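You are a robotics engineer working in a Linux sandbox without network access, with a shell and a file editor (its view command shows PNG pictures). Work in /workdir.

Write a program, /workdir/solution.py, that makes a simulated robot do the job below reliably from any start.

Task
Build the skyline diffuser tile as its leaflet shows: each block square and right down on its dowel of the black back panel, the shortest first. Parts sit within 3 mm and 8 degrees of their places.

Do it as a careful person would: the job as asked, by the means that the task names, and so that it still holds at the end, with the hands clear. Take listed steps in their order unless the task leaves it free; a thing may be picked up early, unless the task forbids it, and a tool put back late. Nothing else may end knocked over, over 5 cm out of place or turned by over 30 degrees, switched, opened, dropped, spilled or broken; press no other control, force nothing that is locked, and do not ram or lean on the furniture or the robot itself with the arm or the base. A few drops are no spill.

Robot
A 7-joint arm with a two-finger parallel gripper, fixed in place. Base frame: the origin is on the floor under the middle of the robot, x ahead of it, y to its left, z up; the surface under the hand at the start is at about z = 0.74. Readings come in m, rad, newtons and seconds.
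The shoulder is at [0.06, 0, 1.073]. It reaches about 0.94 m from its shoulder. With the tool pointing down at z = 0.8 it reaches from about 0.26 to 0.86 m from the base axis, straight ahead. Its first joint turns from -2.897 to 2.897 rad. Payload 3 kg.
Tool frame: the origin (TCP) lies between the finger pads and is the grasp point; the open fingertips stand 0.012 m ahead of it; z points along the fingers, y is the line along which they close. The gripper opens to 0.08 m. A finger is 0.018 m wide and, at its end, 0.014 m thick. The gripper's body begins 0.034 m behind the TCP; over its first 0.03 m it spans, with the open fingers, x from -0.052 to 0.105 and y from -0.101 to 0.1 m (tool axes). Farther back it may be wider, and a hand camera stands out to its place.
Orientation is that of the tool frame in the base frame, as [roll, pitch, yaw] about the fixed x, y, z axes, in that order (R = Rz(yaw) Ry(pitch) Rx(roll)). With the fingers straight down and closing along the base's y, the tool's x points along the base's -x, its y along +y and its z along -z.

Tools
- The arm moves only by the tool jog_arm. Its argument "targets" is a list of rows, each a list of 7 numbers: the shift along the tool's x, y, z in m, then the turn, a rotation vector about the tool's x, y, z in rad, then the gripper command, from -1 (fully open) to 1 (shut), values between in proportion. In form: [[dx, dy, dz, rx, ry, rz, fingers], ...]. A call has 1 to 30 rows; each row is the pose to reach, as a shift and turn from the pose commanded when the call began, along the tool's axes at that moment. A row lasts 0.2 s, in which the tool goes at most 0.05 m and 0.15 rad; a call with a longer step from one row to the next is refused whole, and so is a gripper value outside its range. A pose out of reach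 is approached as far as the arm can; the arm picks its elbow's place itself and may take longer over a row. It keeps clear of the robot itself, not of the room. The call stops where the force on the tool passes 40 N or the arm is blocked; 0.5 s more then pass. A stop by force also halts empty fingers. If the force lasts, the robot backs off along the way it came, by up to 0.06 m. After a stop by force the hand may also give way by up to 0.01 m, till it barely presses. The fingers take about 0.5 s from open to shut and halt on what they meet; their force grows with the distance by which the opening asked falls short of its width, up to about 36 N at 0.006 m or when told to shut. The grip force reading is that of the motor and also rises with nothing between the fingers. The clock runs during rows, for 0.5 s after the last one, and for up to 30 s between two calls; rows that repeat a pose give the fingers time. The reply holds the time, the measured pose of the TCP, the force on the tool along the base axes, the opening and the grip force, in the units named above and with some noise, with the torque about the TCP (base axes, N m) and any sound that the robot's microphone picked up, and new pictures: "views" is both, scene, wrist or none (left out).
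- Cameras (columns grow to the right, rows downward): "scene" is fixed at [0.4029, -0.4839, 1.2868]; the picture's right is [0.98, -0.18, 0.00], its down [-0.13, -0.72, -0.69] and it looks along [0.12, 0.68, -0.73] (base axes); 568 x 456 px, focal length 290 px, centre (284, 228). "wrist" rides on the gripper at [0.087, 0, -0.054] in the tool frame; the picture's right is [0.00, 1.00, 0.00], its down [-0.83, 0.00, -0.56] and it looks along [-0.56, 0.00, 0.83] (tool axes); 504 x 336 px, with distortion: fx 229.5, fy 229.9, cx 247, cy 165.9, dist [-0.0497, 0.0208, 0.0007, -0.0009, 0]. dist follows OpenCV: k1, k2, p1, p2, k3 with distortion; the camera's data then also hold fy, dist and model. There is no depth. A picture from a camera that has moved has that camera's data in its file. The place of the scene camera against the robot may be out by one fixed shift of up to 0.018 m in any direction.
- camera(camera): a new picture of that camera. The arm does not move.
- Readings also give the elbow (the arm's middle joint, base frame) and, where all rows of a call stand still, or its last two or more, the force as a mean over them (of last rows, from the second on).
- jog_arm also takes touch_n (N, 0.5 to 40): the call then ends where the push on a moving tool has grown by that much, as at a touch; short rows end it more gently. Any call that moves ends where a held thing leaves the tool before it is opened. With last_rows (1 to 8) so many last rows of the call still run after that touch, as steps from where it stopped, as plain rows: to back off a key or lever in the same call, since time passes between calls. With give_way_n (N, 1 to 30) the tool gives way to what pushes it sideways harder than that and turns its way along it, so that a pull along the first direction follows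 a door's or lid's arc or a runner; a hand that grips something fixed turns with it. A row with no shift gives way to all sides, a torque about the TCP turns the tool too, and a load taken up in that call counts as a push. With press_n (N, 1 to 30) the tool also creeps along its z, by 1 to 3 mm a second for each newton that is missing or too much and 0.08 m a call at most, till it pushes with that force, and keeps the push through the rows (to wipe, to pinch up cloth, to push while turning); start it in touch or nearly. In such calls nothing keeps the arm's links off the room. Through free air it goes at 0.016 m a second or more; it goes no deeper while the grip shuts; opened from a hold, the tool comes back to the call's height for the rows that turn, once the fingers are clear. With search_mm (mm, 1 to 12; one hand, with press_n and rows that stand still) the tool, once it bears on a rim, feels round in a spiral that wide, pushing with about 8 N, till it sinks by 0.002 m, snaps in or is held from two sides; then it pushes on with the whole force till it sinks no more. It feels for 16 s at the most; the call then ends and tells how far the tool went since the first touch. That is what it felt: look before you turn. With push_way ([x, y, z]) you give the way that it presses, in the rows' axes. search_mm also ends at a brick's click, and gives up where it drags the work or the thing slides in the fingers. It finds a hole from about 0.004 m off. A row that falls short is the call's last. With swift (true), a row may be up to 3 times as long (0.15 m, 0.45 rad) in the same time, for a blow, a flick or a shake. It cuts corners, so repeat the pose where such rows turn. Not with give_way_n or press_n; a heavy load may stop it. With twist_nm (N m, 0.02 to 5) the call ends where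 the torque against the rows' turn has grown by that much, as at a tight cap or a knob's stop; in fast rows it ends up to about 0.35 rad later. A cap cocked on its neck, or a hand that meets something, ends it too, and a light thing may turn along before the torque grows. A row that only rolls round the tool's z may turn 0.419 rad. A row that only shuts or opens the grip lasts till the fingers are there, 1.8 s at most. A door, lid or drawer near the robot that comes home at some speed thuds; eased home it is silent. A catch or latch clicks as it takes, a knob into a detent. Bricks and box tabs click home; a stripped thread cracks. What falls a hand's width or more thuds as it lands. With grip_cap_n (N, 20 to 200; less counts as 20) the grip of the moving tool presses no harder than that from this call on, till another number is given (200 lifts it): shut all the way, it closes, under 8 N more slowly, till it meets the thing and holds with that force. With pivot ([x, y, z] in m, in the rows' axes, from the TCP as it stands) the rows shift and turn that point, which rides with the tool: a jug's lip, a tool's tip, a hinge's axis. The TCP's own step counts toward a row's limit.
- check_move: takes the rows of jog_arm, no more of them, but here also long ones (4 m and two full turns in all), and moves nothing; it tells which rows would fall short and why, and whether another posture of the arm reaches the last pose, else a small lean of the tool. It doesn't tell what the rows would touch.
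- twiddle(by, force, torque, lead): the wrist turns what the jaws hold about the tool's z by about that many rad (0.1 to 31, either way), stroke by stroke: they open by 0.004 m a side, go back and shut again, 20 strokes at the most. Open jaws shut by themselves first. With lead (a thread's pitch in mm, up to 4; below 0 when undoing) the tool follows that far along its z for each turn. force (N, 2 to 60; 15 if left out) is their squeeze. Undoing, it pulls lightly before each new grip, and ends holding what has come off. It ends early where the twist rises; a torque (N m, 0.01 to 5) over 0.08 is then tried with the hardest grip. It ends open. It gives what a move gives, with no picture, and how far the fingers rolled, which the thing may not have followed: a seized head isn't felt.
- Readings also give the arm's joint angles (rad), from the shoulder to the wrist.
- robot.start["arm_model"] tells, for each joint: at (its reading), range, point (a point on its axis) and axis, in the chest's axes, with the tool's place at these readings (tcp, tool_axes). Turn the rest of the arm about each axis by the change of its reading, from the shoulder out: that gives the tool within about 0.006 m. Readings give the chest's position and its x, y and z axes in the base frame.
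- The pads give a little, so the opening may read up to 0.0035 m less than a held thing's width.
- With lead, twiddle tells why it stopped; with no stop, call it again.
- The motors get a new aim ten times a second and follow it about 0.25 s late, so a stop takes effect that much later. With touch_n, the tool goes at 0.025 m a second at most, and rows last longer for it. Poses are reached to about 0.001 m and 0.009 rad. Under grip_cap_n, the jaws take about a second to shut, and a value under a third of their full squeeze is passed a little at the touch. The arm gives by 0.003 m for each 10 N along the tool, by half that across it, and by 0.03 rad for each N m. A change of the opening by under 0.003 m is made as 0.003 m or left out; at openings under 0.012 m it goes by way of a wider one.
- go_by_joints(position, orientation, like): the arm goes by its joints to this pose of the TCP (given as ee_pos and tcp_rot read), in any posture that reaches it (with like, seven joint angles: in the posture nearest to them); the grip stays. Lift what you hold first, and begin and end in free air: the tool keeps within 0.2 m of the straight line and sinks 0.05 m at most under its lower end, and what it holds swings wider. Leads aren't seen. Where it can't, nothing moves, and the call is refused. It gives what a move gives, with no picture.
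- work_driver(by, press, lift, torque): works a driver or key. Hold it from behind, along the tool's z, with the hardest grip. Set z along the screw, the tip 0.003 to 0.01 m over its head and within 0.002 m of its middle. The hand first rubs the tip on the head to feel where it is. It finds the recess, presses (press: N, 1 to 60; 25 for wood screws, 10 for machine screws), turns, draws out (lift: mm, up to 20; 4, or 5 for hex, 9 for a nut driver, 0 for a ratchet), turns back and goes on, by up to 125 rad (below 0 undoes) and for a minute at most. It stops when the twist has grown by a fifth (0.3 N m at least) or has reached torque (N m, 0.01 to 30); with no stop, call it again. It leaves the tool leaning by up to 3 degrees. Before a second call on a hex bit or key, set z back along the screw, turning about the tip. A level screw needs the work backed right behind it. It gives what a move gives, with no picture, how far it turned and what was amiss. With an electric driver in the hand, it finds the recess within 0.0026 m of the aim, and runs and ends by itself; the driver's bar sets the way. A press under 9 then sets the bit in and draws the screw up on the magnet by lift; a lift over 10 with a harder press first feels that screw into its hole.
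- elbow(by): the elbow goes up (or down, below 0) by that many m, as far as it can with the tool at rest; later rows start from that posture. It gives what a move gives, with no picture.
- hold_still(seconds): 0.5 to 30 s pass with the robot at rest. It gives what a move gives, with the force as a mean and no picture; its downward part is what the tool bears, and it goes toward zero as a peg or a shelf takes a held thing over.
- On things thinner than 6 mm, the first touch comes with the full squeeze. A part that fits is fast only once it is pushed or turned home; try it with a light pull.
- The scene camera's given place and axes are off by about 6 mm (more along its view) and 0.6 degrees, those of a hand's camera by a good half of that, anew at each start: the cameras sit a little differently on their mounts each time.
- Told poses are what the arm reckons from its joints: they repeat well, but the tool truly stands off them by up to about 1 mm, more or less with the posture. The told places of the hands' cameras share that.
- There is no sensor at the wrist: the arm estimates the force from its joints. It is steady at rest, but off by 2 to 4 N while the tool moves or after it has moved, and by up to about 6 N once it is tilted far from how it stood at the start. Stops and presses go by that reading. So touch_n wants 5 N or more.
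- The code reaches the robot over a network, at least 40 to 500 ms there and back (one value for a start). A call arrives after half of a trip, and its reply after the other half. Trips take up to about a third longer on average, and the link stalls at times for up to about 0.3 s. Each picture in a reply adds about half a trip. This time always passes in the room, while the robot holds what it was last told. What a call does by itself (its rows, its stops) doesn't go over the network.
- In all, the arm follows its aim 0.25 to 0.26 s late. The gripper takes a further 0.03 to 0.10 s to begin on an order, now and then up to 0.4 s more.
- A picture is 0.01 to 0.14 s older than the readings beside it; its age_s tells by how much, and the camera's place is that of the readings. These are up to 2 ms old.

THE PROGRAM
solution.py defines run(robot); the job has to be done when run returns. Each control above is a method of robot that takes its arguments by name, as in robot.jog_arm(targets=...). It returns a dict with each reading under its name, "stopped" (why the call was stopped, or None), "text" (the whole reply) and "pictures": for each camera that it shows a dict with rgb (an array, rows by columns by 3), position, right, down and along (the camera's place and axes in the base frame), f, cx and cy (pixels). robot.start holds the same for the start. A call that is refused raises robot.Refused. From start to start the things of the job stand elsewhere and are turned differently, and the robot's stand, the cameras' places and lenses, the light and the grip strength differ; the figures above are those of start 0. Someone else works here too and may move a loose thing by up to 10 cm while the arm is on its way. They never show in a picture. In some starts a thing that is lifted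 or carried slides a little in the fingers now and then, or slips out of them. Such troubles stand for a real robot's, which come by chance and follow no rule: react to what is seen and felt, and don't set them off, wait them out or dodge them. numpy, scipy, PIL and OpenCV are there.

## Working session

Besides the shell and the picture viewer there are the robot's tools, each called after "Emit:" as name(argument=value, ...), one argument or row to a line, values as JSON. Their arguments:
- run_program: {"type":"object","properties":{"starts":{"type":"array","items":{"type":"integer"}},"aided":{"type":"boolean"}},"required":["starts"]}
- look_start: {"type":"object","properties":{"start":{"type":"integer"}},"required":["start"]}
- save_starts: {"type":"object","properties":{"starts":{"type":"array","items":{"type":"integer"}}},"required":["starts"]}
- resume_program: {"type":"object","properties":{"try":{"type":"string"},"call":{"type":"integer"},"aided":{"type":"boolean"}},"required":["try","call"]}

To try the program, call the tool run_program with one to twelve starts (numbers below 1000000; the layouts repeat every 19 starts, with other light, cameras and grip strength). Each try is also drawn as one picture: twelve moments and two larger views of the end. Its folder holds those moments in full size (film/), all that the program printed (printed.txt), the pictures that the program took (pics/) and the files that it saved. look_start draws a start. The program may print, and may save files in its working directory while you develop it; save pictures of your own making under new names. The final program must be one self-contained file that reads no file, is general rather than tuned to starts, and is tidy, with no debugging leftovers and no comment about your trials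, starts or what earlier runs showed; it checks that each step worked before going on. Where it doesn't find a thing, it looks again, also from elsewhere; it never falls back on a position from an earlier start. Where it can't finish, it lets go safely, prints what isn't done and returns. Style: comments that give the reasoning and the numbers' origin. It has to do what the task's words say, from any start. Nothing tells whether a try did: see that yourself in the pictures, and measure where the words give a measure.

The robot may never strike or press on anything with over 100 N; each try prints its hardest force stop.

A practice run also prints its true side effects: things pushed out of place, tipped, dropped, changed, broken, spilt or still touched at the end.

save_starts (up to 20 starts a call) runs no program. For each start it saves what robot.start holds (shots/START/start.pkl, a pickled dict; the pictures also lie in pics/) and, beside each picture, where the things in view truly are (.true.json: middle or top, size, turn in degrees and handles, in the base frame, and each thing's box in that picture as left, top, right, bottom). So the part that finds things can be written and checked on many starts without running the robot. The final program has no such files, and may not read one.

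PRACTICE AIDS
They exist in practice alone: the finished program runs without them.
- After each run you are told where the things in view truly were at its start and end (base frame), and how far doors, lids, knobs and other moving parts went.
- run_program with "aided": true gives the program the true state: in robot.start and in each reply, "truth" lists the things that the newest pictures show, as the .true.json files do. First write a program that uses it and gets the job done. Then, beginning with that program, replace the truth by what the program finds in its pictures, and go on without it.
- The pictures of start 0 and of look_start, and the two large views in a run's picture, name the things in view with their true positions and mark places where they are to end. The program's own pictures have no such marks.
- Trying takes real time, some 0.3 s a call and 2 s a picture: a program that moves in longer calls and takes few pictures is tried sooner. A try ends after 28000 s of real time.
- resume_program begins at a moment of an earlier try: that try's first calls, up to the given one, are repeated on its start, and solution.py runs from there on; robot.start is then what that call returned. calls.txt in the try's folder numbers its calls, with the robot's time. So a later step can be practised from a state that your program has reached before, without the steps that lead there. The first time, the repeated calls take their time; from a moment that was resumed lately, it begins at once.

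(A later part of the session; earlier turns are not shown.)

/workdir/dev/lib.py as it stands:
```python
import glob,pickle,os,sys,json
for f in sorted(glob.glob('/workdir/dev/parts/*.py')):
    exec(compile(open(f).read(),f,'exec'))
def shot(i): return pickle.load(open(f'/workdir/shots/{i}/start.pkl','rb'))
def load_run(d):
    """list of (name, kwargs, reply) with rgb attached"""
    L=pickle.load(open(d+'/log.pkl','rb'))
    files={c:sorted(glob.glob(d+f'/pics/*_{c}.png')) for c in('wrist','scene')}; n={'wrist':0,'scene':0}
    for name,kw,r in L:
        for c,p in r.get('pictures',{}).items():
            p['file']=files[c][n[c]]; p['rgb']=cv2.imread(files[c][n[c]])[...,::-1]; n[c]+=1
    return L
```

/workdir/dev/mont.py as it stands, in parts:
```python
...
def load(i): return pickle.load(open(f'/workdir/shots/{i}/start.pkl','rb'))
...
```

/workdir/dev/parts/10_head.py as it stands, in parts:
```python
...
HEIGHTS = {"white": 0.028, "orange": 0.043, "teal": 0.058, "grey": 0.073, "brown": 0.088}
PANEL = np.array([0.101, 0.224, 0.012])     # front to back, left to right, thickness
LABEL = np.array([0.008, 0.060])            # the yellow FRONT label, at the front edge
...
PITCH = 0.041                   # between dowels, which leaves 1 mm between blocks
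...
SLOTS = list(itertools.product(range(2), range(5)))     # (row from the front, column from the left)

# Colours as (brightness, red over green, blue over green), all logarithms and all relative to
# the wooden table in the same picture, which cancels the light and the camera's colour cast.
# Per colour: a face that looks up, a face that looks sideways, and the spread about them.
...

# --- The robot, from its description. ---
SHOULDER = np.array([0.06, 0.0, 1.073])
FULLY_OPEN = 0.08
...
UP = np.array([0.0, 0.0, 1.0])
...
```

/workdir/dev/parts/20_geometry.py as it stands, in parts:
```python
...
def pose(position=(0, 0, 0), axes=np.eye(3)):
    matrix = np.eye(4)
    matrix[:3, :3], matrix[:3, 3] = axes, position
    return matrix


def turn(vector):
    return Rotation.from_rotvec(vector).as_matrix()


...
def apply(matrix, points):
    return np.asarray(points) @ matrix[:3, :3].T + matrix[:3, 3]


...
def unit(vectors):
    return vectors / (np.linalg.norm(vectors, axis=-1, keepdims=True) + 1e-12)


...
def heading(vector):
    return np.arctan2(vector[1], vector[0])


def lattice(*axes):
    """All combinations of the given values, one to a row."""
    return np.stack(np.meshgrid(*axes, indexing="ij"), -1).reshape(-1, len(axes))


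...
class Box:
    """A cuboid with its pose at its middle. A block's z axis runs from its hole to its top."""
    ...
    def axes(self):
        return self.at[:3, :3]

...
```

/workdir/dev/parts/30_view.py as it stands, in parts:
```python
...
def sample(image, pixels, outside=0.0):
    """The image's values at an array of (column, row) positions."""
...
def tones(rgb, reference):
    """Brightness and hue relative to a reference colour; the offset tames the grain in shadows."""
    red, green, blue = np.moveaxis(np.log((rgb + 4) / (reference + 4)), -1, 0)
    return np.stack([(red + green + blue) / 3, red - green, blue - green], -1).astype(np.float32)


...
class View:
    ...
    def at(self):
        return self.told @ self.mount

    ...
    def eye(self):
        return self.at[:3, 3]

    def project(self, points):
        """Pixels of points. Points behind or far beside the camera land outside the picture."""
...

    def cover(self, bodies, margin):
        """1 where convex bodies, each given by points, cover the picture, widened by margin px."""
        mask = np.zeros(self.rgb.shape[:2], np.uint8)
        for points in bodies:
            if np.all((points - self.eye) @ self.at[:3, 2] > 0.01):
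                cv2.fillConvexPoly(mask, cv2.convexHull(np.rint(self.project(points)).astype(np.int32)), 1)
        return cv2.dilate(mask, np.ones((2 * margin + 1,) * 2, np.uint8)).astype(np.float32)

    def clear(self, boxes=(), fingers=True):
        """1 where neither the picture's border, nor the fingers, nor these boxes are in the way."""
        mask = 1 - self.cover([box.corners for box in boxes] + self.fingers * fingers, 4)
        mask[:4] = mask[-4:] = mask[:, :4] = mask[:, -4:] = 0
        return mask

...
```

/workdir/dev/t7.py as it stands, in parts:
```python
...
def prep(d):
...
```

View /tmp/a.png

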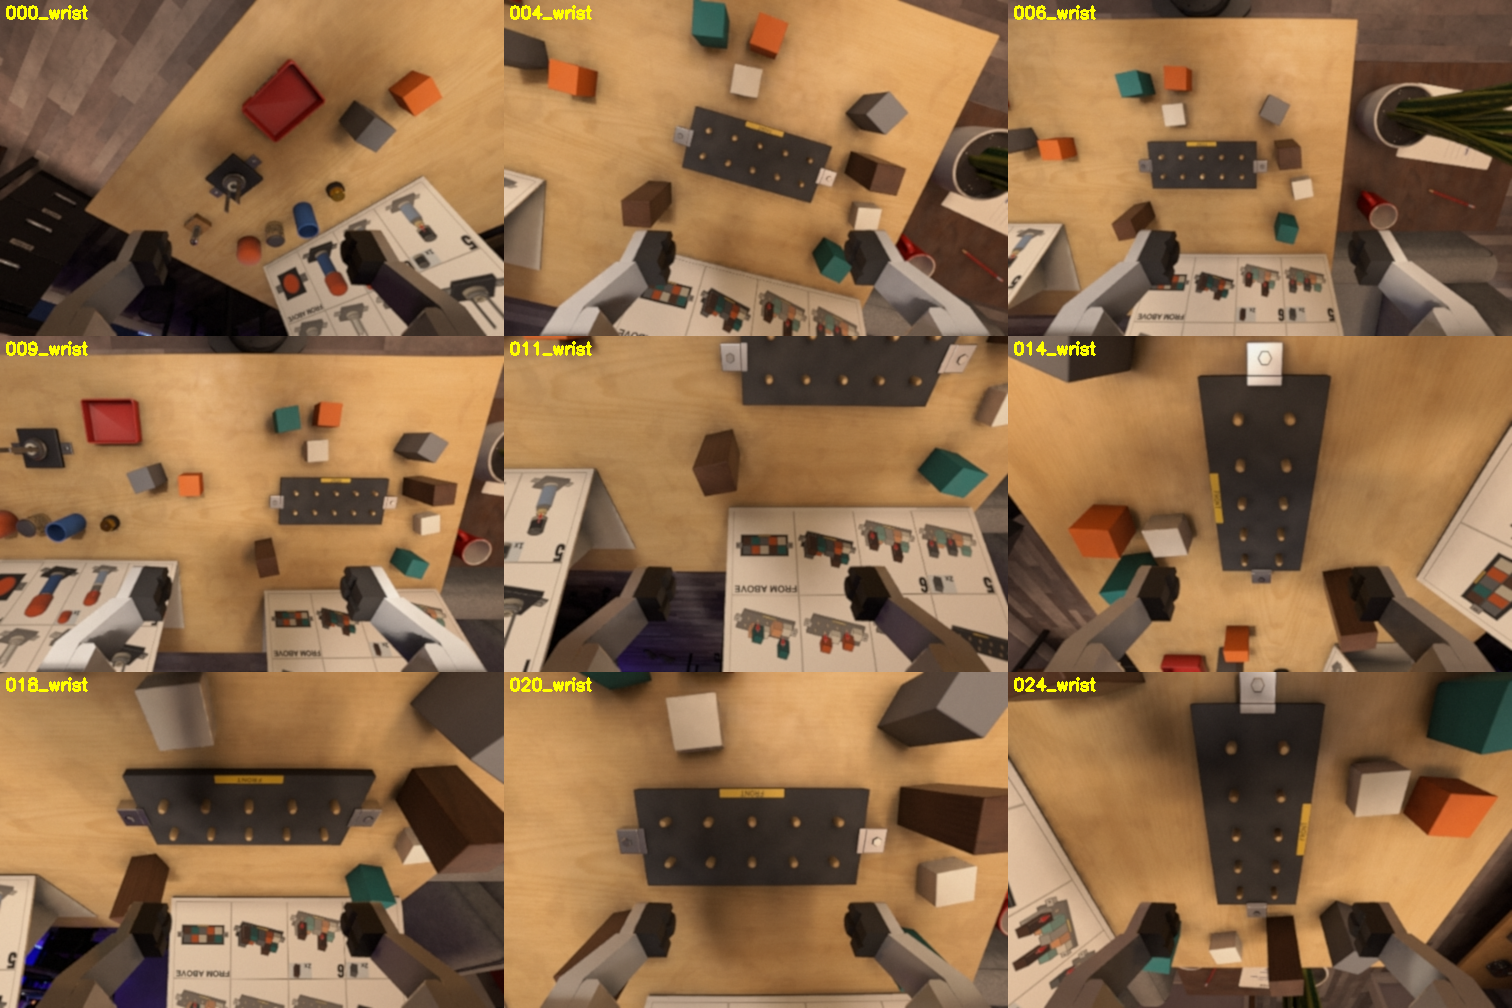

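```bash
cd /workdir; python3 - <<'E'
import glob,cv2,numpy as np
ims=[]
for d in sorted(glob.glob('runs/00[67]_*')):
    f=sorted(glob.glob(d+'/pics/*wrist.png'))[4]
    im=cv2.imread(f); cv2.putText(im,d[5:],(5,18),0,0.55,(0,255,255),2); ims.append(im)
ims.append(np.zeros_like(ims[0]))
cv2.imwrite('/tmp/a.png',np.vstack([np.hstack(ims[k:k+3]) for k in range(0,12,3)]))
im=cv2.imread('runs/007_start9/pics/011_wrist.png')
cv2.imwrite('/tmp/b.png',cv2.resize(im[160:270,215:380],None,fx=7,fy=7,interpolation=cv2.INTER_CUBIC))
E
python3 -c "
import json
d=json.load(open('shots/9/pics/000_scene.true.json'))
for t in d['things']: 
    if 'diffuser block' not in t['name']: print(t)
print(d.keys())
"
```

```text
{'name': 'red scrap tray', 'centre': [0.555, 0.124, 0.752], 'size': [0.1, 0.08, 0.025], 'yaw': -45.0, 'tilt': 0, 'foot_top_z': [0.74, 0.765], 'box': [270, 173, 293, 197]}
{'name': 'microphone capsule', 'centre': [0.732, 0.244, 0.753], 'size': [0.035, 0.035, 0.026], 'yaw': -45.0, 'tilt': 0, 'foot_top_z': [0.74, 0.766], 'box': [226, 181, 235, 191]}
{'name': 'microphone sleeve', 'centre': [0.788, 0.188, 0.77], 'size': [0.042, 0.042, 0.06], 'yaw': -45.0, 'tilt': 0, 'foot_top_z': [0.74, 0.8], 'box': [221, 160, 234, 177]}
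dict_keys(['time_s', 'things'])
```

View /tmp/a.png

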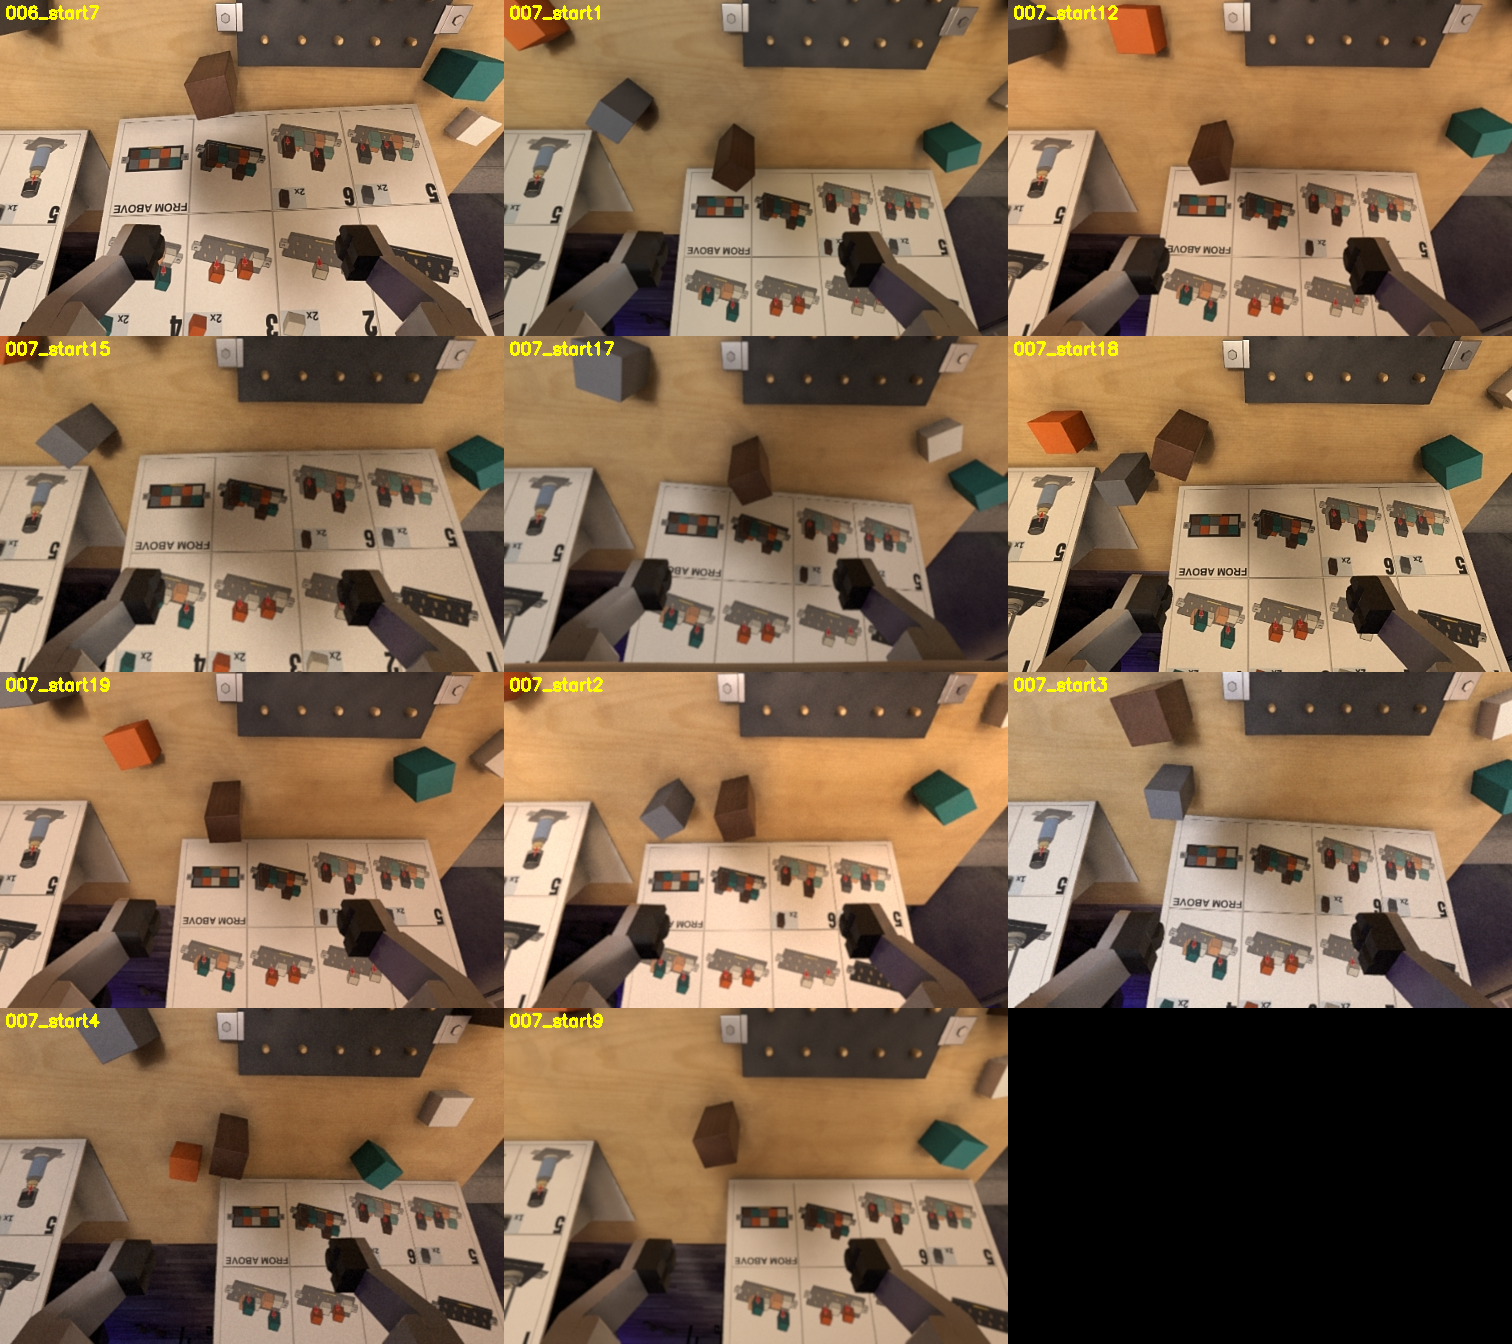

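View /tmp/b.png

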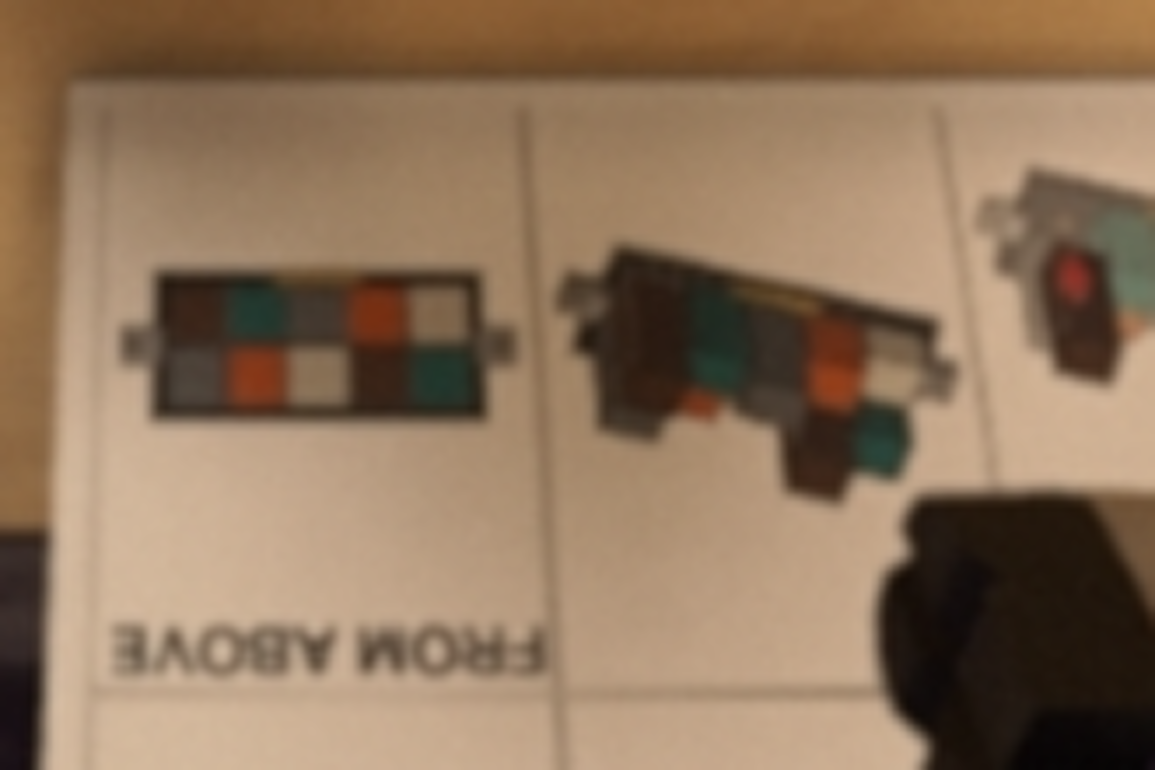

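```bash
cd /workdir/dev; cat > t9.py <<'E'
from lib import *
from t7 import prep
import pickle
D={}
for d in sorted(glob.glob('/workdir/runs/00[67]_*')):
    views,panel,T=prep(d); D[d]=(views,panel,T)
    print(d[-8:],[ (t['name'],t['centre'],t['size'],t['yaw']) for t in T if 'leaf' in t['name'] or 'panel' in t['name']])
views,panel,T=D['/workdir/runs/006_start7']
print(sorted(set(t['name'] for t in T)))
def ray(view,px):
    K=np.array([[view.focal[0],0,view.middle[0]],[0,view.focal[1],view.middle[1]],[0,0,1]])
    u=cv2.undistortPoints(np.array(px,float).reshape(-1,1,2),K,np.array(view.lens))[:,0]
    return unit(np.c_[u,np.ones(len(u))]@view.at[:3,:3].T)
for d,(views,panel,T) in D.items():
    obs=[]
    for k,view in enumerate(views[:4]):
        paper = cv2.blur(cv2.morphologyEx(cv2.GaussianBlur(view.rgb,(0,0),1), cv2.MORPH_CLOSE, np.ones((35,35))), (15,15))
        tone = tones(view.rgb, paper)
        ink=(tone[...,0]<-0.5).astype(np.uint8)
        for c in cv2.findContours(ink,cv2.RETR_LIST,cv2.CHAIN_APPROX_NONE)[0]:
            a=cv2.contourArea(c)
            if not 150<a<4000: continue
            m=np.zeros_like(ink); cv2.drawContours(m,[c],0,1,-1)
            s=int(np.sqrt(a)*0.3)|1
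            m=cv2.morphologyEx(m,cv2.MORPH_OPEN,np.ones((s,s),np.uint8))
            if m.sum()<100: continue
            r=cv2.minAreaRect(cv2.findNonZero(m)); w,h=sorted(r[1])[::-1]
            if 1.9<w/h<3.2 and m.sum()/((w+1)*(h+1))>0.85 and (tone[m>0][:,1]>0.4).mean()>0.08 and (tone[m>0][:,1]<-0.4).mean()>0.05:
                obs.append((k,r,ray(view,[r[0]])[0],view.eye))
    if len(obs)>=2:
        A=sum(np.eye(3)-np.outer(o[2],o[2]) for o in obs); b=sum((np.eye(3)-np.outer(o[2],o[2]))@o[3] for o in obs)
        p=np.linalg.solve(A,b); res=[np.linalg.norm(np.cross(p-o[3],o[2])) for o in obs]
        print(d[-8:],[o[0] for o in obs],apply(np.linalg.inv(panel.at),p).round(4),np.round(res,4), [np.round(np.array(sorted(o[1][1]))*((p-o[3])@views[o[0]].at[:3,2])/views[o[0]].focal[0],4) for o in obs][-1])
    else: print(d[-8:],[o[:2] for o in obs])
E
python3 t9.py
```

```text
6_start7 [('diffuser leaflet', [0.625, 0.646, 0.873], [0.42, 0.193, 0.265], -42.0)]
7_start1 [('diffuser leaflet', [0.854, -0.015, 0.873], [0.42, 0.193, 0.265], -90.0)]
_start12 [('diffuser leaflet', [0.856, 0.0, 0.873], [0.42, 0.193, 0.265], -92.0)]
_start15 [('diffuser leaflet', [0.505, 0.635, 0.873], [0.42, 0.193, 0.265], -43.0)]
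_start17 [('diffuser leaflet', [0.827, 0.089, 0.873], [0.42, 0.193, 0.265], -97.0)]
_start18 [('diffuser leaflet', [0.81, 0.027, 0.873], [0.42, 0.193, 0.265], -89.0)]
_start19 [('diffuser leaflet', [1.004, -0.015, 0.873], [0.42, 0.193, 0.265], -90.0)]
7_start2 [('diffuser leaflet', [0.703, 0.584, 0.873], [0.42, 0.193, 0.265], -44.0)]
7_start3 [('diffuser leaflet', [0.823, 0.114, 0.873], [0.42, 0.193, 0.265], -95.0)]
7_start4 [('diffuser leaflet', [0.86, 0.147, 0.873], [0.42, 0.193, 0.265], -91.0)]
7_start9 [('diffuser leaflet', [0.531, 0.821, 0.873], [0.42, 0.193, 0.265], -45.0)]
['brown diffuser block', 'diffuser leaflet', 'grey diffuser block', 'microphone capsule', 'orange diffuser block', 'teal diffuser block', 'white diffuser block']
6_start7 [0, 1, 2, 3] [ 0.154  -0.2243  0.0487] [0.0002 0.0003 0.0001 0.0001] [0.0315 0.0753]
7_start1 [0, 2, 3] [ 0.2476 -0.1506  0.0509] [0.0004 0.0002 0.0003] [0.033  0.0738]
_start12 [2, 3] [ 0.2466 -0.1845  0.0486] [0.0004 0.0004] [0.0343 0.0757]
_start15 [2, 3] [ 0.1551 -0.1951  0.0507] [0.0005 0.0005] [0.0303 0.0737]
_start17 [2, 3] [ 0.206  -0.1887  0.0494] [0.0001 0.0001] [0.0324 0.0767]
_start18 [2, 3] [ 0.2091 -0.1605  0.0488] [0. 0.] [0.0323 0.0762]
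_start19 [0, 2, 3] [ 0.2492 -0.1506  0.05  ] [0.0007 0.0005 0.0005] [0.0316 0.0758]
7_start2 [(3, ((172.0, 209.0), (20.0, 46.0), 90.0))]
7_start3 [2, 3] [ 0.2041 -0.1653  0.0505] [0.0002 0.0002] [0.0326 0.0756]
7_start4 [2, 3] [ 0.2549 -0.0871  0.0476] [0. 0.] [0.0336 0.0753]
7_start9 [(3, ((260.0, 209.0), (20.0, 46.0), 90.0))]
```

```bash
cd /workdir/dev; cat > parts/45_leaflet.py <<'E'
# ------------------------------------------------------------------------------ the leaflet

def drawing_points(drawings, marks):
    """Where marks (x, y in the panel's frame) are printed, for drawings given as (x, y, z, yaw)."""
    back, left = np.transpose(marks) * DRAWING_SCALE
    depth = back * np.sin(LEAFLET_LEAN)
    cos, sin = np.cos(drawings[:, 3:]), np.sin(drawings[:, 3:])
    offsets = np.broadcast_arrays(depth * cos - left * sin, depth * sin + left * cos, back * np.cos(LEAFLET_LEAN))
    return drawings[:, None, :3] + np.stack(offsets, -1)


def drawing_guesses(view, print_tone, height):
    """(x, y, z, yaw) for each blot of ink that has about the size of the FROM ABOVE drawing."""
    ink = (print_tone[..., 0] < -0.5).astype(np.uint8)
    for outline in cv2.findContours(ink, cv2.RETR_LIST, cv2.CHAIN_APPROX_SIMPLE)[0]:
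        if cv2.contourArea(outline) > 200:
            middle, sides, angle = cv2.minAreaRect(outline)
            angle = np.radians(angle + 90 * (sides[1] > sides[0]))
            ends = view.on_level(middle + np.outer((-0.5, 0.5), (np.cos(angle), np.sin(angle))) * max(sides), height)
            length = np.linalg.norm(ends[1] - ends[0]) / DRAWING_SCALE
            if 0.85 < length / PANEL[1] < 1.35 and 1.7 < max(sides) / min(sides) < 4:   # clamps may be included
                back = np.cross(ends[1] - ends[0], UP)
                yield np.r_[ends.mean(0), heading(back * np.sign(back @ (ends[0] - view.eye)))]


def read_leaflet(view, panel):
    """The plan {slot: colour} and the leaflet as an obstacle; None if the view does not show them."""
    # Closing the picture over the print leaves the bare paper, with the shadows that lie on it.
    smooth = cv2.GaussianBlur(view.rgb, (0, 0), 0.7)
    paper = cv2.blur(cv2.morphologyEx(smooth, cv2.MORPH_CLOSE, np.ones((35, 35))), (15, 15))
    print_tone = tones(smooth, paper)
    within = lattice((-0.2, 0, 0.2), (-0.2, 0, 0.2)) * PITCH
    cells = np.concatenate([within + np.array([row - 0.5, 2 - column]) * PITCH for row, column in SLOTS])
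    rim = np.r_[lattice((-1, 1), (-0.8, -0.5, 0.5, 0.8)), lattice((-0.7, 0.7), (-1, 1))]
    colours = list(HEIGHTS) * 2
    inks = np.array([PRINTED[colour] for colour in colours])
    for guess in drawing_guesses(view, print_tone, panel.top - PANEL[2] + DRAWING_HEIGHT):
        ticks = np.arange(-8, 9) * 0.0007
        drawings = guess + lattice(ticks, ticks, [0], np.arange(-4, 5) * 0.025)

        def printed(marks):
            return sample(print_tone, view.project(drawing_points(drawings, marks)))

        # The drawing lies where it is dark just inside the panel's rim and light just outside.
        fit = (printed(rim * (PANEL[:2] / 2 + 0.008)) - printed(rim * (PANEL[:2] / 2 - 0.005)))[..., 0].mean(1)
        drawings = drawings[[np.argmax(fit)]]
        seen = printed(cells).reshape(len(SLOTS), -1, 3).mean(1)
        misfit = np.linalg.norm((seen[:, None] - inks) / PRINT_SPREAD, axis=-1)
        _, choice = linear_sum_assignment(misfit ** 2)      # the kit has two blocks of each colour
        front, back = printed([[side * (PANEL[0] - LABEL[0]) / 2, 0] for side in (-1, 1)])[0]
        DEBUG.append((seen, choice, misfit[np.arange(len(SLOTS)), choice], front, back, fit.max()))
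        if misfit[np.arange(len(SLOTS)), choice].max() < 3 and front[2] < back[2]:      # the label is yellow
            return {slot: colours[k] for slot, k in zip(SLOTS, choice)}, leaflet_box(view, drawings[0])
    return None


def leaflet_box(view, drawing):
    """The leaflet and the space behind it. Its long foot tells its yaw better than the drawing does."""
    def face(yaw):
        at = pose(drawing[:3], turn(yaw * UP) @ turn([0, LEAFLET_LEAN, 0]))
        return at @ pose((0, DRAWING_ASIDE, -DRAWING_HEIGHT / np.cos(LEAFLET_LEAN)))

    def foot_shows(yaw):
        foot = apply(face(yaw), lattice([0], np.linspace(-0.5, 0.5, 30) * LEAFLET[1], [0]))
        before, behind = (sample(view.tone, view.project(foot + side * turn(yaw * UP)[:, 0]))[:, 2]
                          for side in (-0.005, 0.005))
        return np.clip(behind - before, 0, 0.15).mean()     # paper is bluer than wood

    yaw = max(drawing[3] + np.linspace(-0.1, 0.1, 21), key=foot_shows)
    return Box(face(yaw) @ pose(LEAFLET * (0.5, 0, 0.5)), LEAFLET)


E
python3 - <<'E'
import re
p='/workdir/dev/parts/10_head.py'; s=open(p).read()
s=s.replace('''
# Colours as''','''LEAFLET = np.array([0.10, 0.42, 0.297])     # an A3 sheet, and the depth of the stand behind it
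LEAFLET_LEAN = 0.45
DRAWING_SCALE = 0.335           # the drawing FROM ABOVE, against the real panel
DRAWING_HEIGHT = 0.0615         # of its middle over the table
DRAWING_ASIDE = 0.151           # from its middle to the sheet's

# Colours as''',1)
s=s.replace('''
# --- The robot''','''# The same for the printed colours, relative to the paper round them.
PRINTED = {"white": (-0.3, 0, 0), "orange": (-1.0, 0.7, -0.5), "teal": (-1.1, -0.8, 0.1),
           "grey": (-1.0, -0.1, 0.1), "brown": (-1.4, 0.25, 0)}
PRINT_SPREAD = np.array([0.15, 0.12, 0.15])

# --- The robot''',1)
open(p,'w').write(s)
p='/workdir/dev/parts/30_view.py'; s=open(p).read()
s=s.replace('''    def cover(self''','''    def on_level(self, pixels, height):
        """The points at the given height that are seen at these pixels."""
        flat = cv2.undistortPoints(((pixels - self.middle) / self.focal)[:, None], np.eye(3), np.array(self.lens))
        rays = np.c_[flat[:, 0], np.ones(len(flat))] @ self.at[:3, :3].T
        return self.eye + rays * (height - self.eye[2]) / np.minimum(rays[:, 2:], -1e-3)

    def cover(self''',1)
open(p,'w').write(s)
E
cat > t10.py <<'E'
from lib import *
import lib, time
from t7 import prep
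lib.DEBUG=[]
acc={c:[] for c in HEIGHTS}
truthplan=['white','orange','grey','teal','brown','teal','brown','white','orange','grey']
for d in sorted(glob.glob('/workdir/runs/00[67]_*')):
    views,panel,T=prep(d); t=[t for t in T if 'leaf' in t['name']][0]
    for k,v in enumerate(views[:8]):
        lib.DEBUG.clear(); t0=time.time()
        r=read_leaflet(v,panel)
        if k==3:
            for seen,ch,mis,f,b,fit in lib.DEBUG:
                if [ (list(HEIGHTS)*2)[i] for i in ch]==truthplan:
                    for c,s in zip(truthplan,seen): acc[c].append(s)
        if r:
            plan,box=r
            foot=apply(box.at,-LEAFLET*(.5,0,.5)); yaw=np.radians(t['yaw']+90); tf=np.array(t['centre'])-0.0965*turn(yaw*UP)[:,0]
            print(d[-8:],k,list(plan.values())==truthplan,'mis %.1f'%lib.DEBUG[-1][2].max(),'lab %.2f'%(lib.DEBUG[-1][4][2]-lib.DEBUG[-1][3][2]),'others',[round(x[2].max(),1) for x in lib.DEBUG[:-1]],((foot-tf)@turn(yaw*UP)*1000).round()[:2],round(np.degrees(heading(box.axes[:,0])-yaw),1),'%.1fs'%(time.time()-t0))
        elif k==3: print(d[-8:],k,'NONE',[(round(x[2].max(),1),round(x[4][2]-x[3][2],2)) for x in lib.DEBUG])
for c in acc: print(c,len(acc[c]),np.mean(acc[c],0).round(2),np.std(acc[c],0).round(2))
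E
python3 t10.py
```

```text
6_start7 0 True mis 2.4 lab 0.14 others [] [3. 1.] -0.0 0.0s
6_start7 2 True mis 2.9 lab 0.15 others [np.float64(7.4), np.float64(7.9)] [ 4. -0.] 0.1 0.0s
6_start7 3 True mis 1.9 lab 0.22 others [] [3. 1.] -0.2 0.0s
7_start1 0 True mis 2.1 lab 0.14 others [] [ 0. -1.] 0.1 0.0s
7_start1 2 True mis 2.9 lab 0.09 others [np.float64(7.8)] [ 1. -1.] -0.0 0.0s
7_start1 3 True mis 2.0 lab 0.11 others [] [ 2. -1.] -0.7 0.0s
_start12 2 True mis 3.0 lab 0.10 others [np.float64(7.7)] [ 2. -0.] -0.2 0.0s
_start12 3 True mis 2.3 lab 0.10 others [] [ 3. -0.] -0.6 0.0s
_start15 0 True mis 2.3 lab 0.13 others [np.float64(8.3)] [4. 2.] -1.0 0.0s
_start15 3 True mis 1.9 lab 0.19 others [np.float64(7.6)] [4. 1.] -0.9 0.0s
_start17 3 True mis 2.1 lab 0.11 others [np.float64(4.2)] [4. 0.] -0.4 0.0s
_start18 2 True mis 2.4 lab 0.09 others [np.float64(7.7)] [ 3. -1.] -0.5 0.0s
_start18 3 True mis 1.8 lab 0.12 others [] [4. 1.] -0.9 0.0s
_start19 0 True mis 2.2 lab 0.13 others [] [ 2. -1.] -0.1 0.0s
_start19 2 True mis 2.9 lab 0.12 others [np.float64(7.7)] [ 1. -1.] 0.0 0.0s
_start19 3 True mis 2.2 lab 0.14 others [] [ 3. -0.] -0.9 0.0s
7_start2 3 True mis 2.6 lab 0.15 others [] [1. 2.] 0.2 0.0s
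7_start3 3 True mis 1.8 lab 0.17 others [np.float64(5.3)] [2. 1.] -0.7 0.0s
7_start4 0 True mis 2.1 lab 0.21 others [np.float64(6.5), np.float64(5.9)] [ 4. -0.] -0.4 0.0s
7_start4 2 True mis 3.0 lab 0.11 others [np.float64(8.2)] [ 2. -1.] -0.0 0.0s
7_start4 3 True mis 1.7 lab 0.13 others [] [2. 1.] -0.2 0.0s
7_start4 5 True mis 2.7 lab 0.18 others [] [9. 2.] -2.2 0.0s
7_start9 3 True mis 2.4 lab 0.13 others [] [3. 0.] -0.8 0.0s
white 22 [-0.26  0.01 -0.05] [0.04 0.01 0.02]
orange 22 [-0.89  0.63 -0.49] [0.04 0.01 0.04]
teal 22 [-1.06 -0.57  0.03] [0.03 0.04 0.01]
grey 22 [-0.83 -0.01  0.04] [0.03 0.01 0.01]
brown 22 [-1.24  0.24 -0.14] [0.03 0.02 0.02]
```

```bash
cd /workdir/dev; python3 - <<'E'
p='/workdir/dev/parts/10_head.py'; s=open(p).read()
a=s.index('PRINTED ='); b=s.index('PRINT_SPREAD')
s=s[:a]+'''PRINTED = {"white": (-0.26, 0.01, -0.05), "orange": (-0.89, 0.63, -0.49), "teal": (-1.06, -0.57, 0.03),
           "grey": (-0.83, -0.01, 0.04), "brown": (-1.24, 0.24, -0.14)}
'''+s[b:]
s=s.replace('DRAWING_HEIGHT = 0.0615 ','DRAWING_HEIGHT = 0.063  ')
open(p,'w').write(s)
p='/workdir/dev/parts/45_leaflet.py'; s=open(p).read()
s=s.replace("        DEBUG.append((seen, choice, misfit[np.arange(len(SLOTS)), choice], front, back, fit.max()))\n","")
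s=s.replace('''    return Box(face(yaw) @ pose(LEAFLET * (0.5, 0, 0.5)), LEAFLET)

''','''    return Box(face(yaw) @ pose(LEAFLET * (0.5, 0, 0.5)), LEAFLET)


def other_leaflets(view, panel, known):
    """Obstacles for other large sheets on the table, taken to stand like the kit's own leaflet."""
    light, red, blue = np.moveaxis(view.tone, -1, 0)
    paper = (light > -0.45) & (abs(red + 0.1) < 0.12) & (blue > 0.17) & (view.clear(known) > 0)
    paper = cv2.morphologyEx(paper.astype(np.uint8), cv2.MORPH_OPEN, np.ones((3, 3)))
    count, parts = cv2.connectedComponents(cv2.morphologyEx(paper, cv2.MORPH_CLOSE, np.ones((5, 5))))
    found = []
    for part in range(1, count):
        pixels = np.argwhere(parts == part)[:, ::-1].astype(float)
        x, y, _ = apply(np.linalg.inv(panel.at), view.on_level(pixels, panel.top - PANEL[2])).T
        foot = x < x.min() + 0.02
        DEBUG.append((len(pixels), x.min(), y[foot].min(), y[foot].max()))  #D
        if len(pixels) > 2000 and np.ptp(y[foot]) > 0.1:      # far larger than a white block
            side = np.sign(y.mean())    # the sheet runs on, out of the picture, from its nearer corner
            middle = side * ((side * y[foot]).min() + LEAFLET[1] / 2)
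            at = panel.at @ pose((x.min(), middle, -PANEL[2]), turn([0, LEAFLET_LEAN, 0]))
            found.append(Box(at @ pose(LEAFLET * (0.5, 0, 0.5)), LEAFLET))
    return found

''')
open(p,'w').write(s)
E
cat > t11.py <<'E'
from lib import *
import lib, time
from t7 import prep
lib.DEBUG=[]
ims=[]
for d in sorted(glob.glob('/workdir/runs/00[67]_*')):
    views,panel,T=prep(d)
    plan,box=read_leaflet(views[3],panel)
    for k in (1,2,3):
        lib.DEBUG.clear()
        o=other_leaflets(views[k],panel,[box])
        print(d[-8:],k,[apply(np.linalg.inv(panel.at)@b.at,LEAFLET*(-.5,.5,-.5)).round(3)[:2] for b in o],[np.round(x,2).tolist() for x in lib.DEBUG if x[0]>500])
        if k==2:
            im=views[k].rgb[...,::-1].astype(np.uint8).copy()
            for b in o+[box]:
                c=apply(b.at,np.array([(-.5,-.5,-.5),(-.5,.5,-.5),(-.5,.5,.2),(-.5,-.5,.2)])*LEAFLET)
                pts=np.concatenate([np.linspace(c[i],c[(i+1)%4],30) for i in range(4)])
                for p in views[k].project(pts): cv2.circle(im,(int(p[0]),int(p[1])),1,(255,0,0),-1)
            ims.append(im)
ims.append(np.zeros_like(ims[0]))
cv2.imwrite('/tmp/a.png',np.vstack([np.hstack(ims[k:k+3]) for k in range(0,12,3)]))
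E
python3 t11.py
```

```text
6_start7 1 [] [[578.0, -0.14, -0.07, -0.03], [1915.0, -0.07, 0.45, 0.55], [1737.0, 0.15, -0.46, -0.35]]
6_start7 2 [array([ 0.146, -0.474])] [[572.0, -0.26, 0.18, 0.23], [525.0, -0.14, -0.05, -0.01], [532.0, -0.03, -0.39, -0.34], [5118.0, 0.15, -0.75, -0.47], [1492.0, 0.21, 0.3, 0.38]]
6_start7 3 [array([ 0.146, -0.345])] [[746.0, -0.01, -0.14, -0.11], [719.0, -0.01, 0.12, 0.15], [1098.0, 0.11, 0.21, 0.28], [10089.0, 0.15, -0.49, -0.34], [1148.0, 0.2, 0.3, 0.35]]
7_start1 1 [] [[533.0, -0.19, -0.12, -0.08], [1836.0, -0.06, 0.44, 0.56], [2261.0, 0.1, -0.35, -0.31], [737.0, 0.18, -0.36, -0.35]]
7_start1 2 [array([ 0.143, -0.488])] [[1007.0, -0.28, -0.28, -0.19], [604.0, -0.19, -0.11, -0.06], [525.0, -0.16, 0.3, 0.33], [5006.0, 0.14, -0.76, -0.49], [903.0, 0.23, -0.37, -0.34]]
7_start1 3 [] [[824.0, -0.01, -0.14, -0.11], [692.0, -0.01, 0.12, 0.14], [10888.0, 0.1, -0.34, -0.31], [1541.0, 0.18, -0.36, -0.34], [1114.0, 0.2, 0.3, 0.34]]
_start12 1 [array([-0.304,  0.552]), array([ 0.146, -0.346])] [[5654.0, -0.3, 0.13, 0.57], [658.0, -0.27, 0.14, 0.19], [653.0, -0.17, 0.35, 0.52], [508.0, -0.15, 0.01, 0.05], [1972.0, -0.06, 0.44, 0.56], [2173.0, 0.15, -0.47, -0.35], [798.0, 0.18, -0.36, -0.34]]
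_start12 2 [array([-0.305,  0.379]), array([ 0.145, -0.476])] [[2453.0, -0.31, -0.04, 0.29], [629.0, -0.26, 0.19, 0.24], [828.0, -0.16, 0.3, 0.33], [5791.0, 0.14, -0.76, -0.48], [754.0, 0.15, -0.38, -0.34], [1924.0, 0.21, 0.3, 0.44]]
_start12 3 [array([ 0.145, -0.344])] [[609.0, -0.01, -0.14, -0.11], [792.0, -0.01, 0.12, 0.15], [10863.0, 0.15, -0.49, -0.34], [1444.0, 0.19, -0.36, -0.34], [1224.0, 0.19, 0.3, 0.34]]
_start15 1 [array([-0.303,  0.587]), array([-0.065,  0.86 ]), array([0.218, 0.932])] [[5619.0, -0.3, 0.17, 0.57], [668.0, -0.26, 0.05, 0.09], [857.0, -0.17, 0.35, 0.52], [515.0, -0.13, -0.1, -0.06], [2015.0, -0.07, 0.44, 0.56], [3072.0, 0.09, -0.4, -0.35], [2001.0, 0.22, 0.51, 0.71], [1463.0, 0.24, 0.3, 0.32]]
_start15 2 [array([ 0.145, -0.492])] [[1648.0, -0.3, -0.05, 0.28], [653.0, -0.26, 0.1, 0.15], [1657.0, 0.09, -0.35, -0.3], [5228.0, 0.14, -0.76, -0.49], [1888.0, 0.21, 0.3, 0.44]]
_start15 3 [] [[781.0, -0.01, -0.14, -0.11], [788.0, -0.01, 0.12, 0.15], [12032.0, 0.08, -0.4, -0.35], [1043.0, 0.2, -0.36, -0.34], [944.0, 0.2, 0.3, 0.34]]
_start17 1 [array([ 0.144, -0.347])] [[559.0, -0.22, 0.16, 0.21], [575.0, -0.22, -0.19, -0.14], [758.0, -0.17, 0.35, 0.51], [1511.0, -0.06, 0.4, 0.56], [2046.0, 0.14, -0.46, -0.35], [635.0, 0.19, -0.37, -0.35], [1642.0, 0.24, 0.53, 0.72], [1087.0, 0.26, 0.3, 0.32]]
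_start17 2 [array([ 0.143, -0.491])] [[577.0, -0.22, -0.17, -0.13], [577.0, -0.23, 0.21, 0.26], [790.0, -0.16, 0.3, 0.33], [511.0, -0.0, -0.27, -0.22], [5372.0, 0.14, -0.75, -0.49], [1128.0, 0.14, -0.35, -0.34], [1626.0, 0.22, 0.3, 0.43]]
_start17 3 [array([ 0.144, -0.344])] [[634.0, -0.01, -0.31, -0.25], [850.0, -0.01, -0.14, -0.11], [690.0, -0.01, 0.12, 0.14], [1091.0, 0.07, 0.14, 0.19], [10586.0, 0.14, -0.49, -0.34], [1143.0, 0.2, -0.36, -0.34], [812.0, 0.22, 0.3, 0.36]]
_start18 1 [array([ 0.144, -0.348])] [[1119.0, -0.31, -0.34, -0.25], [923.0, -0.3, 0.16, 0.36], [563.0, -0.26, -0.03, 0.01], [641.0, -0.26, 0.08, 0.13], [660.0, -0.17, 0.35, 0.52], [1885.0, -0.06, 0.44, 0.56], [3141.0, 0.14, -0.48, -0.35]]
_start18 2 [array([-0.306, -0.349]), array([ 0.144, -0.344])] [[2016.0, -0.31, -0.63, -0.35], [926.0, -0.3, -0.03, 0.19], [551.0, -0.26, -0.02, 0.03], [620.0, -0.26, 0.13, 0.18], [511.0, -0.16, 0.3, 0.33], [7242.0, 0.14, -0.76, -0.34], [1122.0, 0.22, 0.3, 0.38]]
_start18 3 [array([ 0.145, -0.345])] [[735.0, -0.01, -0.14, -0.11], [753.0, -0.01, 0.12, 0.15], [12753.0, 0.15, -0.49, -0.35], [1062.0, 0.2, 0.3, 0.34]]
_start19 1 [] [[580.0, -0.23, 0.19, 0.24], [512.0, -0.16, -0.05, -0.0], [1823.0, -0.06, 0.44, 0.55], [1886.0, 0.15, -0.47, -0.35]]
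_start19 2 [array([ 0.146, -0.509])] [[596.0, -0.31, -0.52, -0.43], [537.0, -0.23, 0.25, 0.29], [509.0, -0.16, -0.04, 0.01], [555.0, -0.16, 0.3, 0.33], [4135.0, 0.15, -0.76, -0.51], [1582.0, 0.15, -0.37, -0.34], [1676.0, 0.22, 0.3, 0.39]]
_start19 3 [array([ 0.145, -0.345])] [[682.0, -0.01, -0.38, -0.35], [717.0, -0.01, -0.14, -0.11], [728.0, -0.01, 0.12, 0.15], [10253.0, 0.14, -0.49, -0.35], [1493.0, 0.18, -0.36, -0.34], [1191.0, 0.2, 0.3, 0.34]]
7_start2 1 [array([-0.306,  0.597]), array([ 0.144, -0.347])] [[3114.0, -0.31, 0.18, 0.41], [670.0, -0.28, 0.06, 0.1], [1947.0, -0.06, 0.44, 0.56], [2679.0, 0.14, -0.47, -0.35]]
7_start2 2 [array([-0.304,  0.425]), array([ 0.142, -0.479])] [[2295.0, -0.3, 0.0, 0.29], [518.0, -0.16, 0.3, 0.33], [5636.0, 0.14, -0.76, -0.48], [797.0, 0.14, -0.37, -0.34], [1359.0, 0.22, 0.3, 0.39]]
7_start2 3 [array([ 0.144, -0.344])] [[781.0, -0.01, -0.14, -0.1], [697.0, -0.01, 0.12, 0.15], [10344.0, 0.14, -0.48, -0.34], [828.0, 0.16, -0.28, -0.22], [1656.0, 0.18, -0.37, -0.34], [1150.0, 0.2, 0.3, 0.34]]
7_start3 1 [] [[556.0, -0.22, 0.06, 0.1], [510.0, -0.17, 0.35, 0.41], [501.0, -0.12, -0.0, 0.04], [570.0, -0.05, 0.53, 0.6], [1495.0, 0.14, -0.47, -0.35], [632.0, 0.18, -0.36, -0.34], [718.0, 0.24, 0.54, 0.67], [1553.0, 0.25, 0.31, 0.32]]
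7_start3 2 [array([ 0.142, -0.437])] [[583.0, -0.23, 0.11, 0.16], [699.0, -0.16, 0.31, 0.33], [4697.0, 0.14, -0.76, -0.44], [2092.0, 0.14, -0.42, -0.34], [1897.0, 0.21, 0.3, 0.44]]
7_start3 3 [array([ 0.144, -0.345])] [[694.0, -0.01, -0.14, -0.11], [598.0, -0.01, 0.12, 0.14], [940.0, 0.13, -0.27, -0.21], [10339.0, 0.14, -0.49, -0.35], [1263.0, 0.19, -0.36, -0.34], [1076.0, 0.2, 0.3, 0.34]]
7_start4 1 [] [[734.0, -0.22, -0.02, 0.03], [541.0, -0.13, -0.01, 0.03], [1774.0, -0.06, 0.44, 0.56], [1792.0, 0.14, -0.46, -0.35], [739.0, 0.18, -0.37, -0.34], [1367.0, 0.24, 0.51, 0.72]]
7_start4 2 [array([ 0.143, -0.491])] [[776.0, -0.31, 0.07, 0.23], [506.0, -0.22, 0.04, 0.08], [502.0, -0.16, 0.3, 0.34], [532.0, -0.01, -0.26, -0.21], [4631.0, 0.14, -0.74, -0.49], [1749.0, 0.14, -0.39, -0.34], [1416.0, 0.22, 0.31, 0.43]]
7_start4 3 [array([ 0.144, -0.344])] [[1742.0, -0.01, -0.3, -0.23], [827.0, -0.01, -0.14, -0.1], [663.0, -0.01, 0.12, 0.15], [846.0, 0.08, 0.17, 0.21], [11453.0, 0.14, -0.48, -0.34], [1067.0, 0.2, 0.3, 0.35]]
7_start9 1 [array([ 0.144, -0.347])] [[524.0, -0.3, -0.34, -0.23], [1596.0, -0.3, 0.12, 0.43], [935.0, -0.17, 0.35, 0.52], [539.0, -0.14, 0.13, 0.18], [512.0, -0.13, -0.08, -0.03], [1948.0, -0.06, 0.44, 0.55], [3127.0, 0.14, -0.47, -0.35], [1046.0, 0.24, 0.55, 0.72], [816.0, 0.24, 0.3, 0.34]]
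7_start9 2 [array([ 0.144, -0.462])] [[1441.0, -0.3, -0.63, -0.34], [1381.0, -0.3, -0.05, 0.25], [812.0, -0.16, 0.3, 0.33], [504.0, -0.14, 0.18, 0.23], [511.0, -0.07, -0.43, -0.38], [6595.0, 0.14, -0.76, -0.46], [1319.0, 0.22, 0.3, 0.45]]
7_start9 3 [array([ 0.145, -0.346])] [[825.0, -0.01, -0.14, -0.11], [790.0, -0.01, 0.12, 0.15], [11421.0, 0.14, -0.49, -0.35], [1529.0, 0.19, -0.36, -0.34], [718.0, 0.2, 0.3, 0.34]]
```

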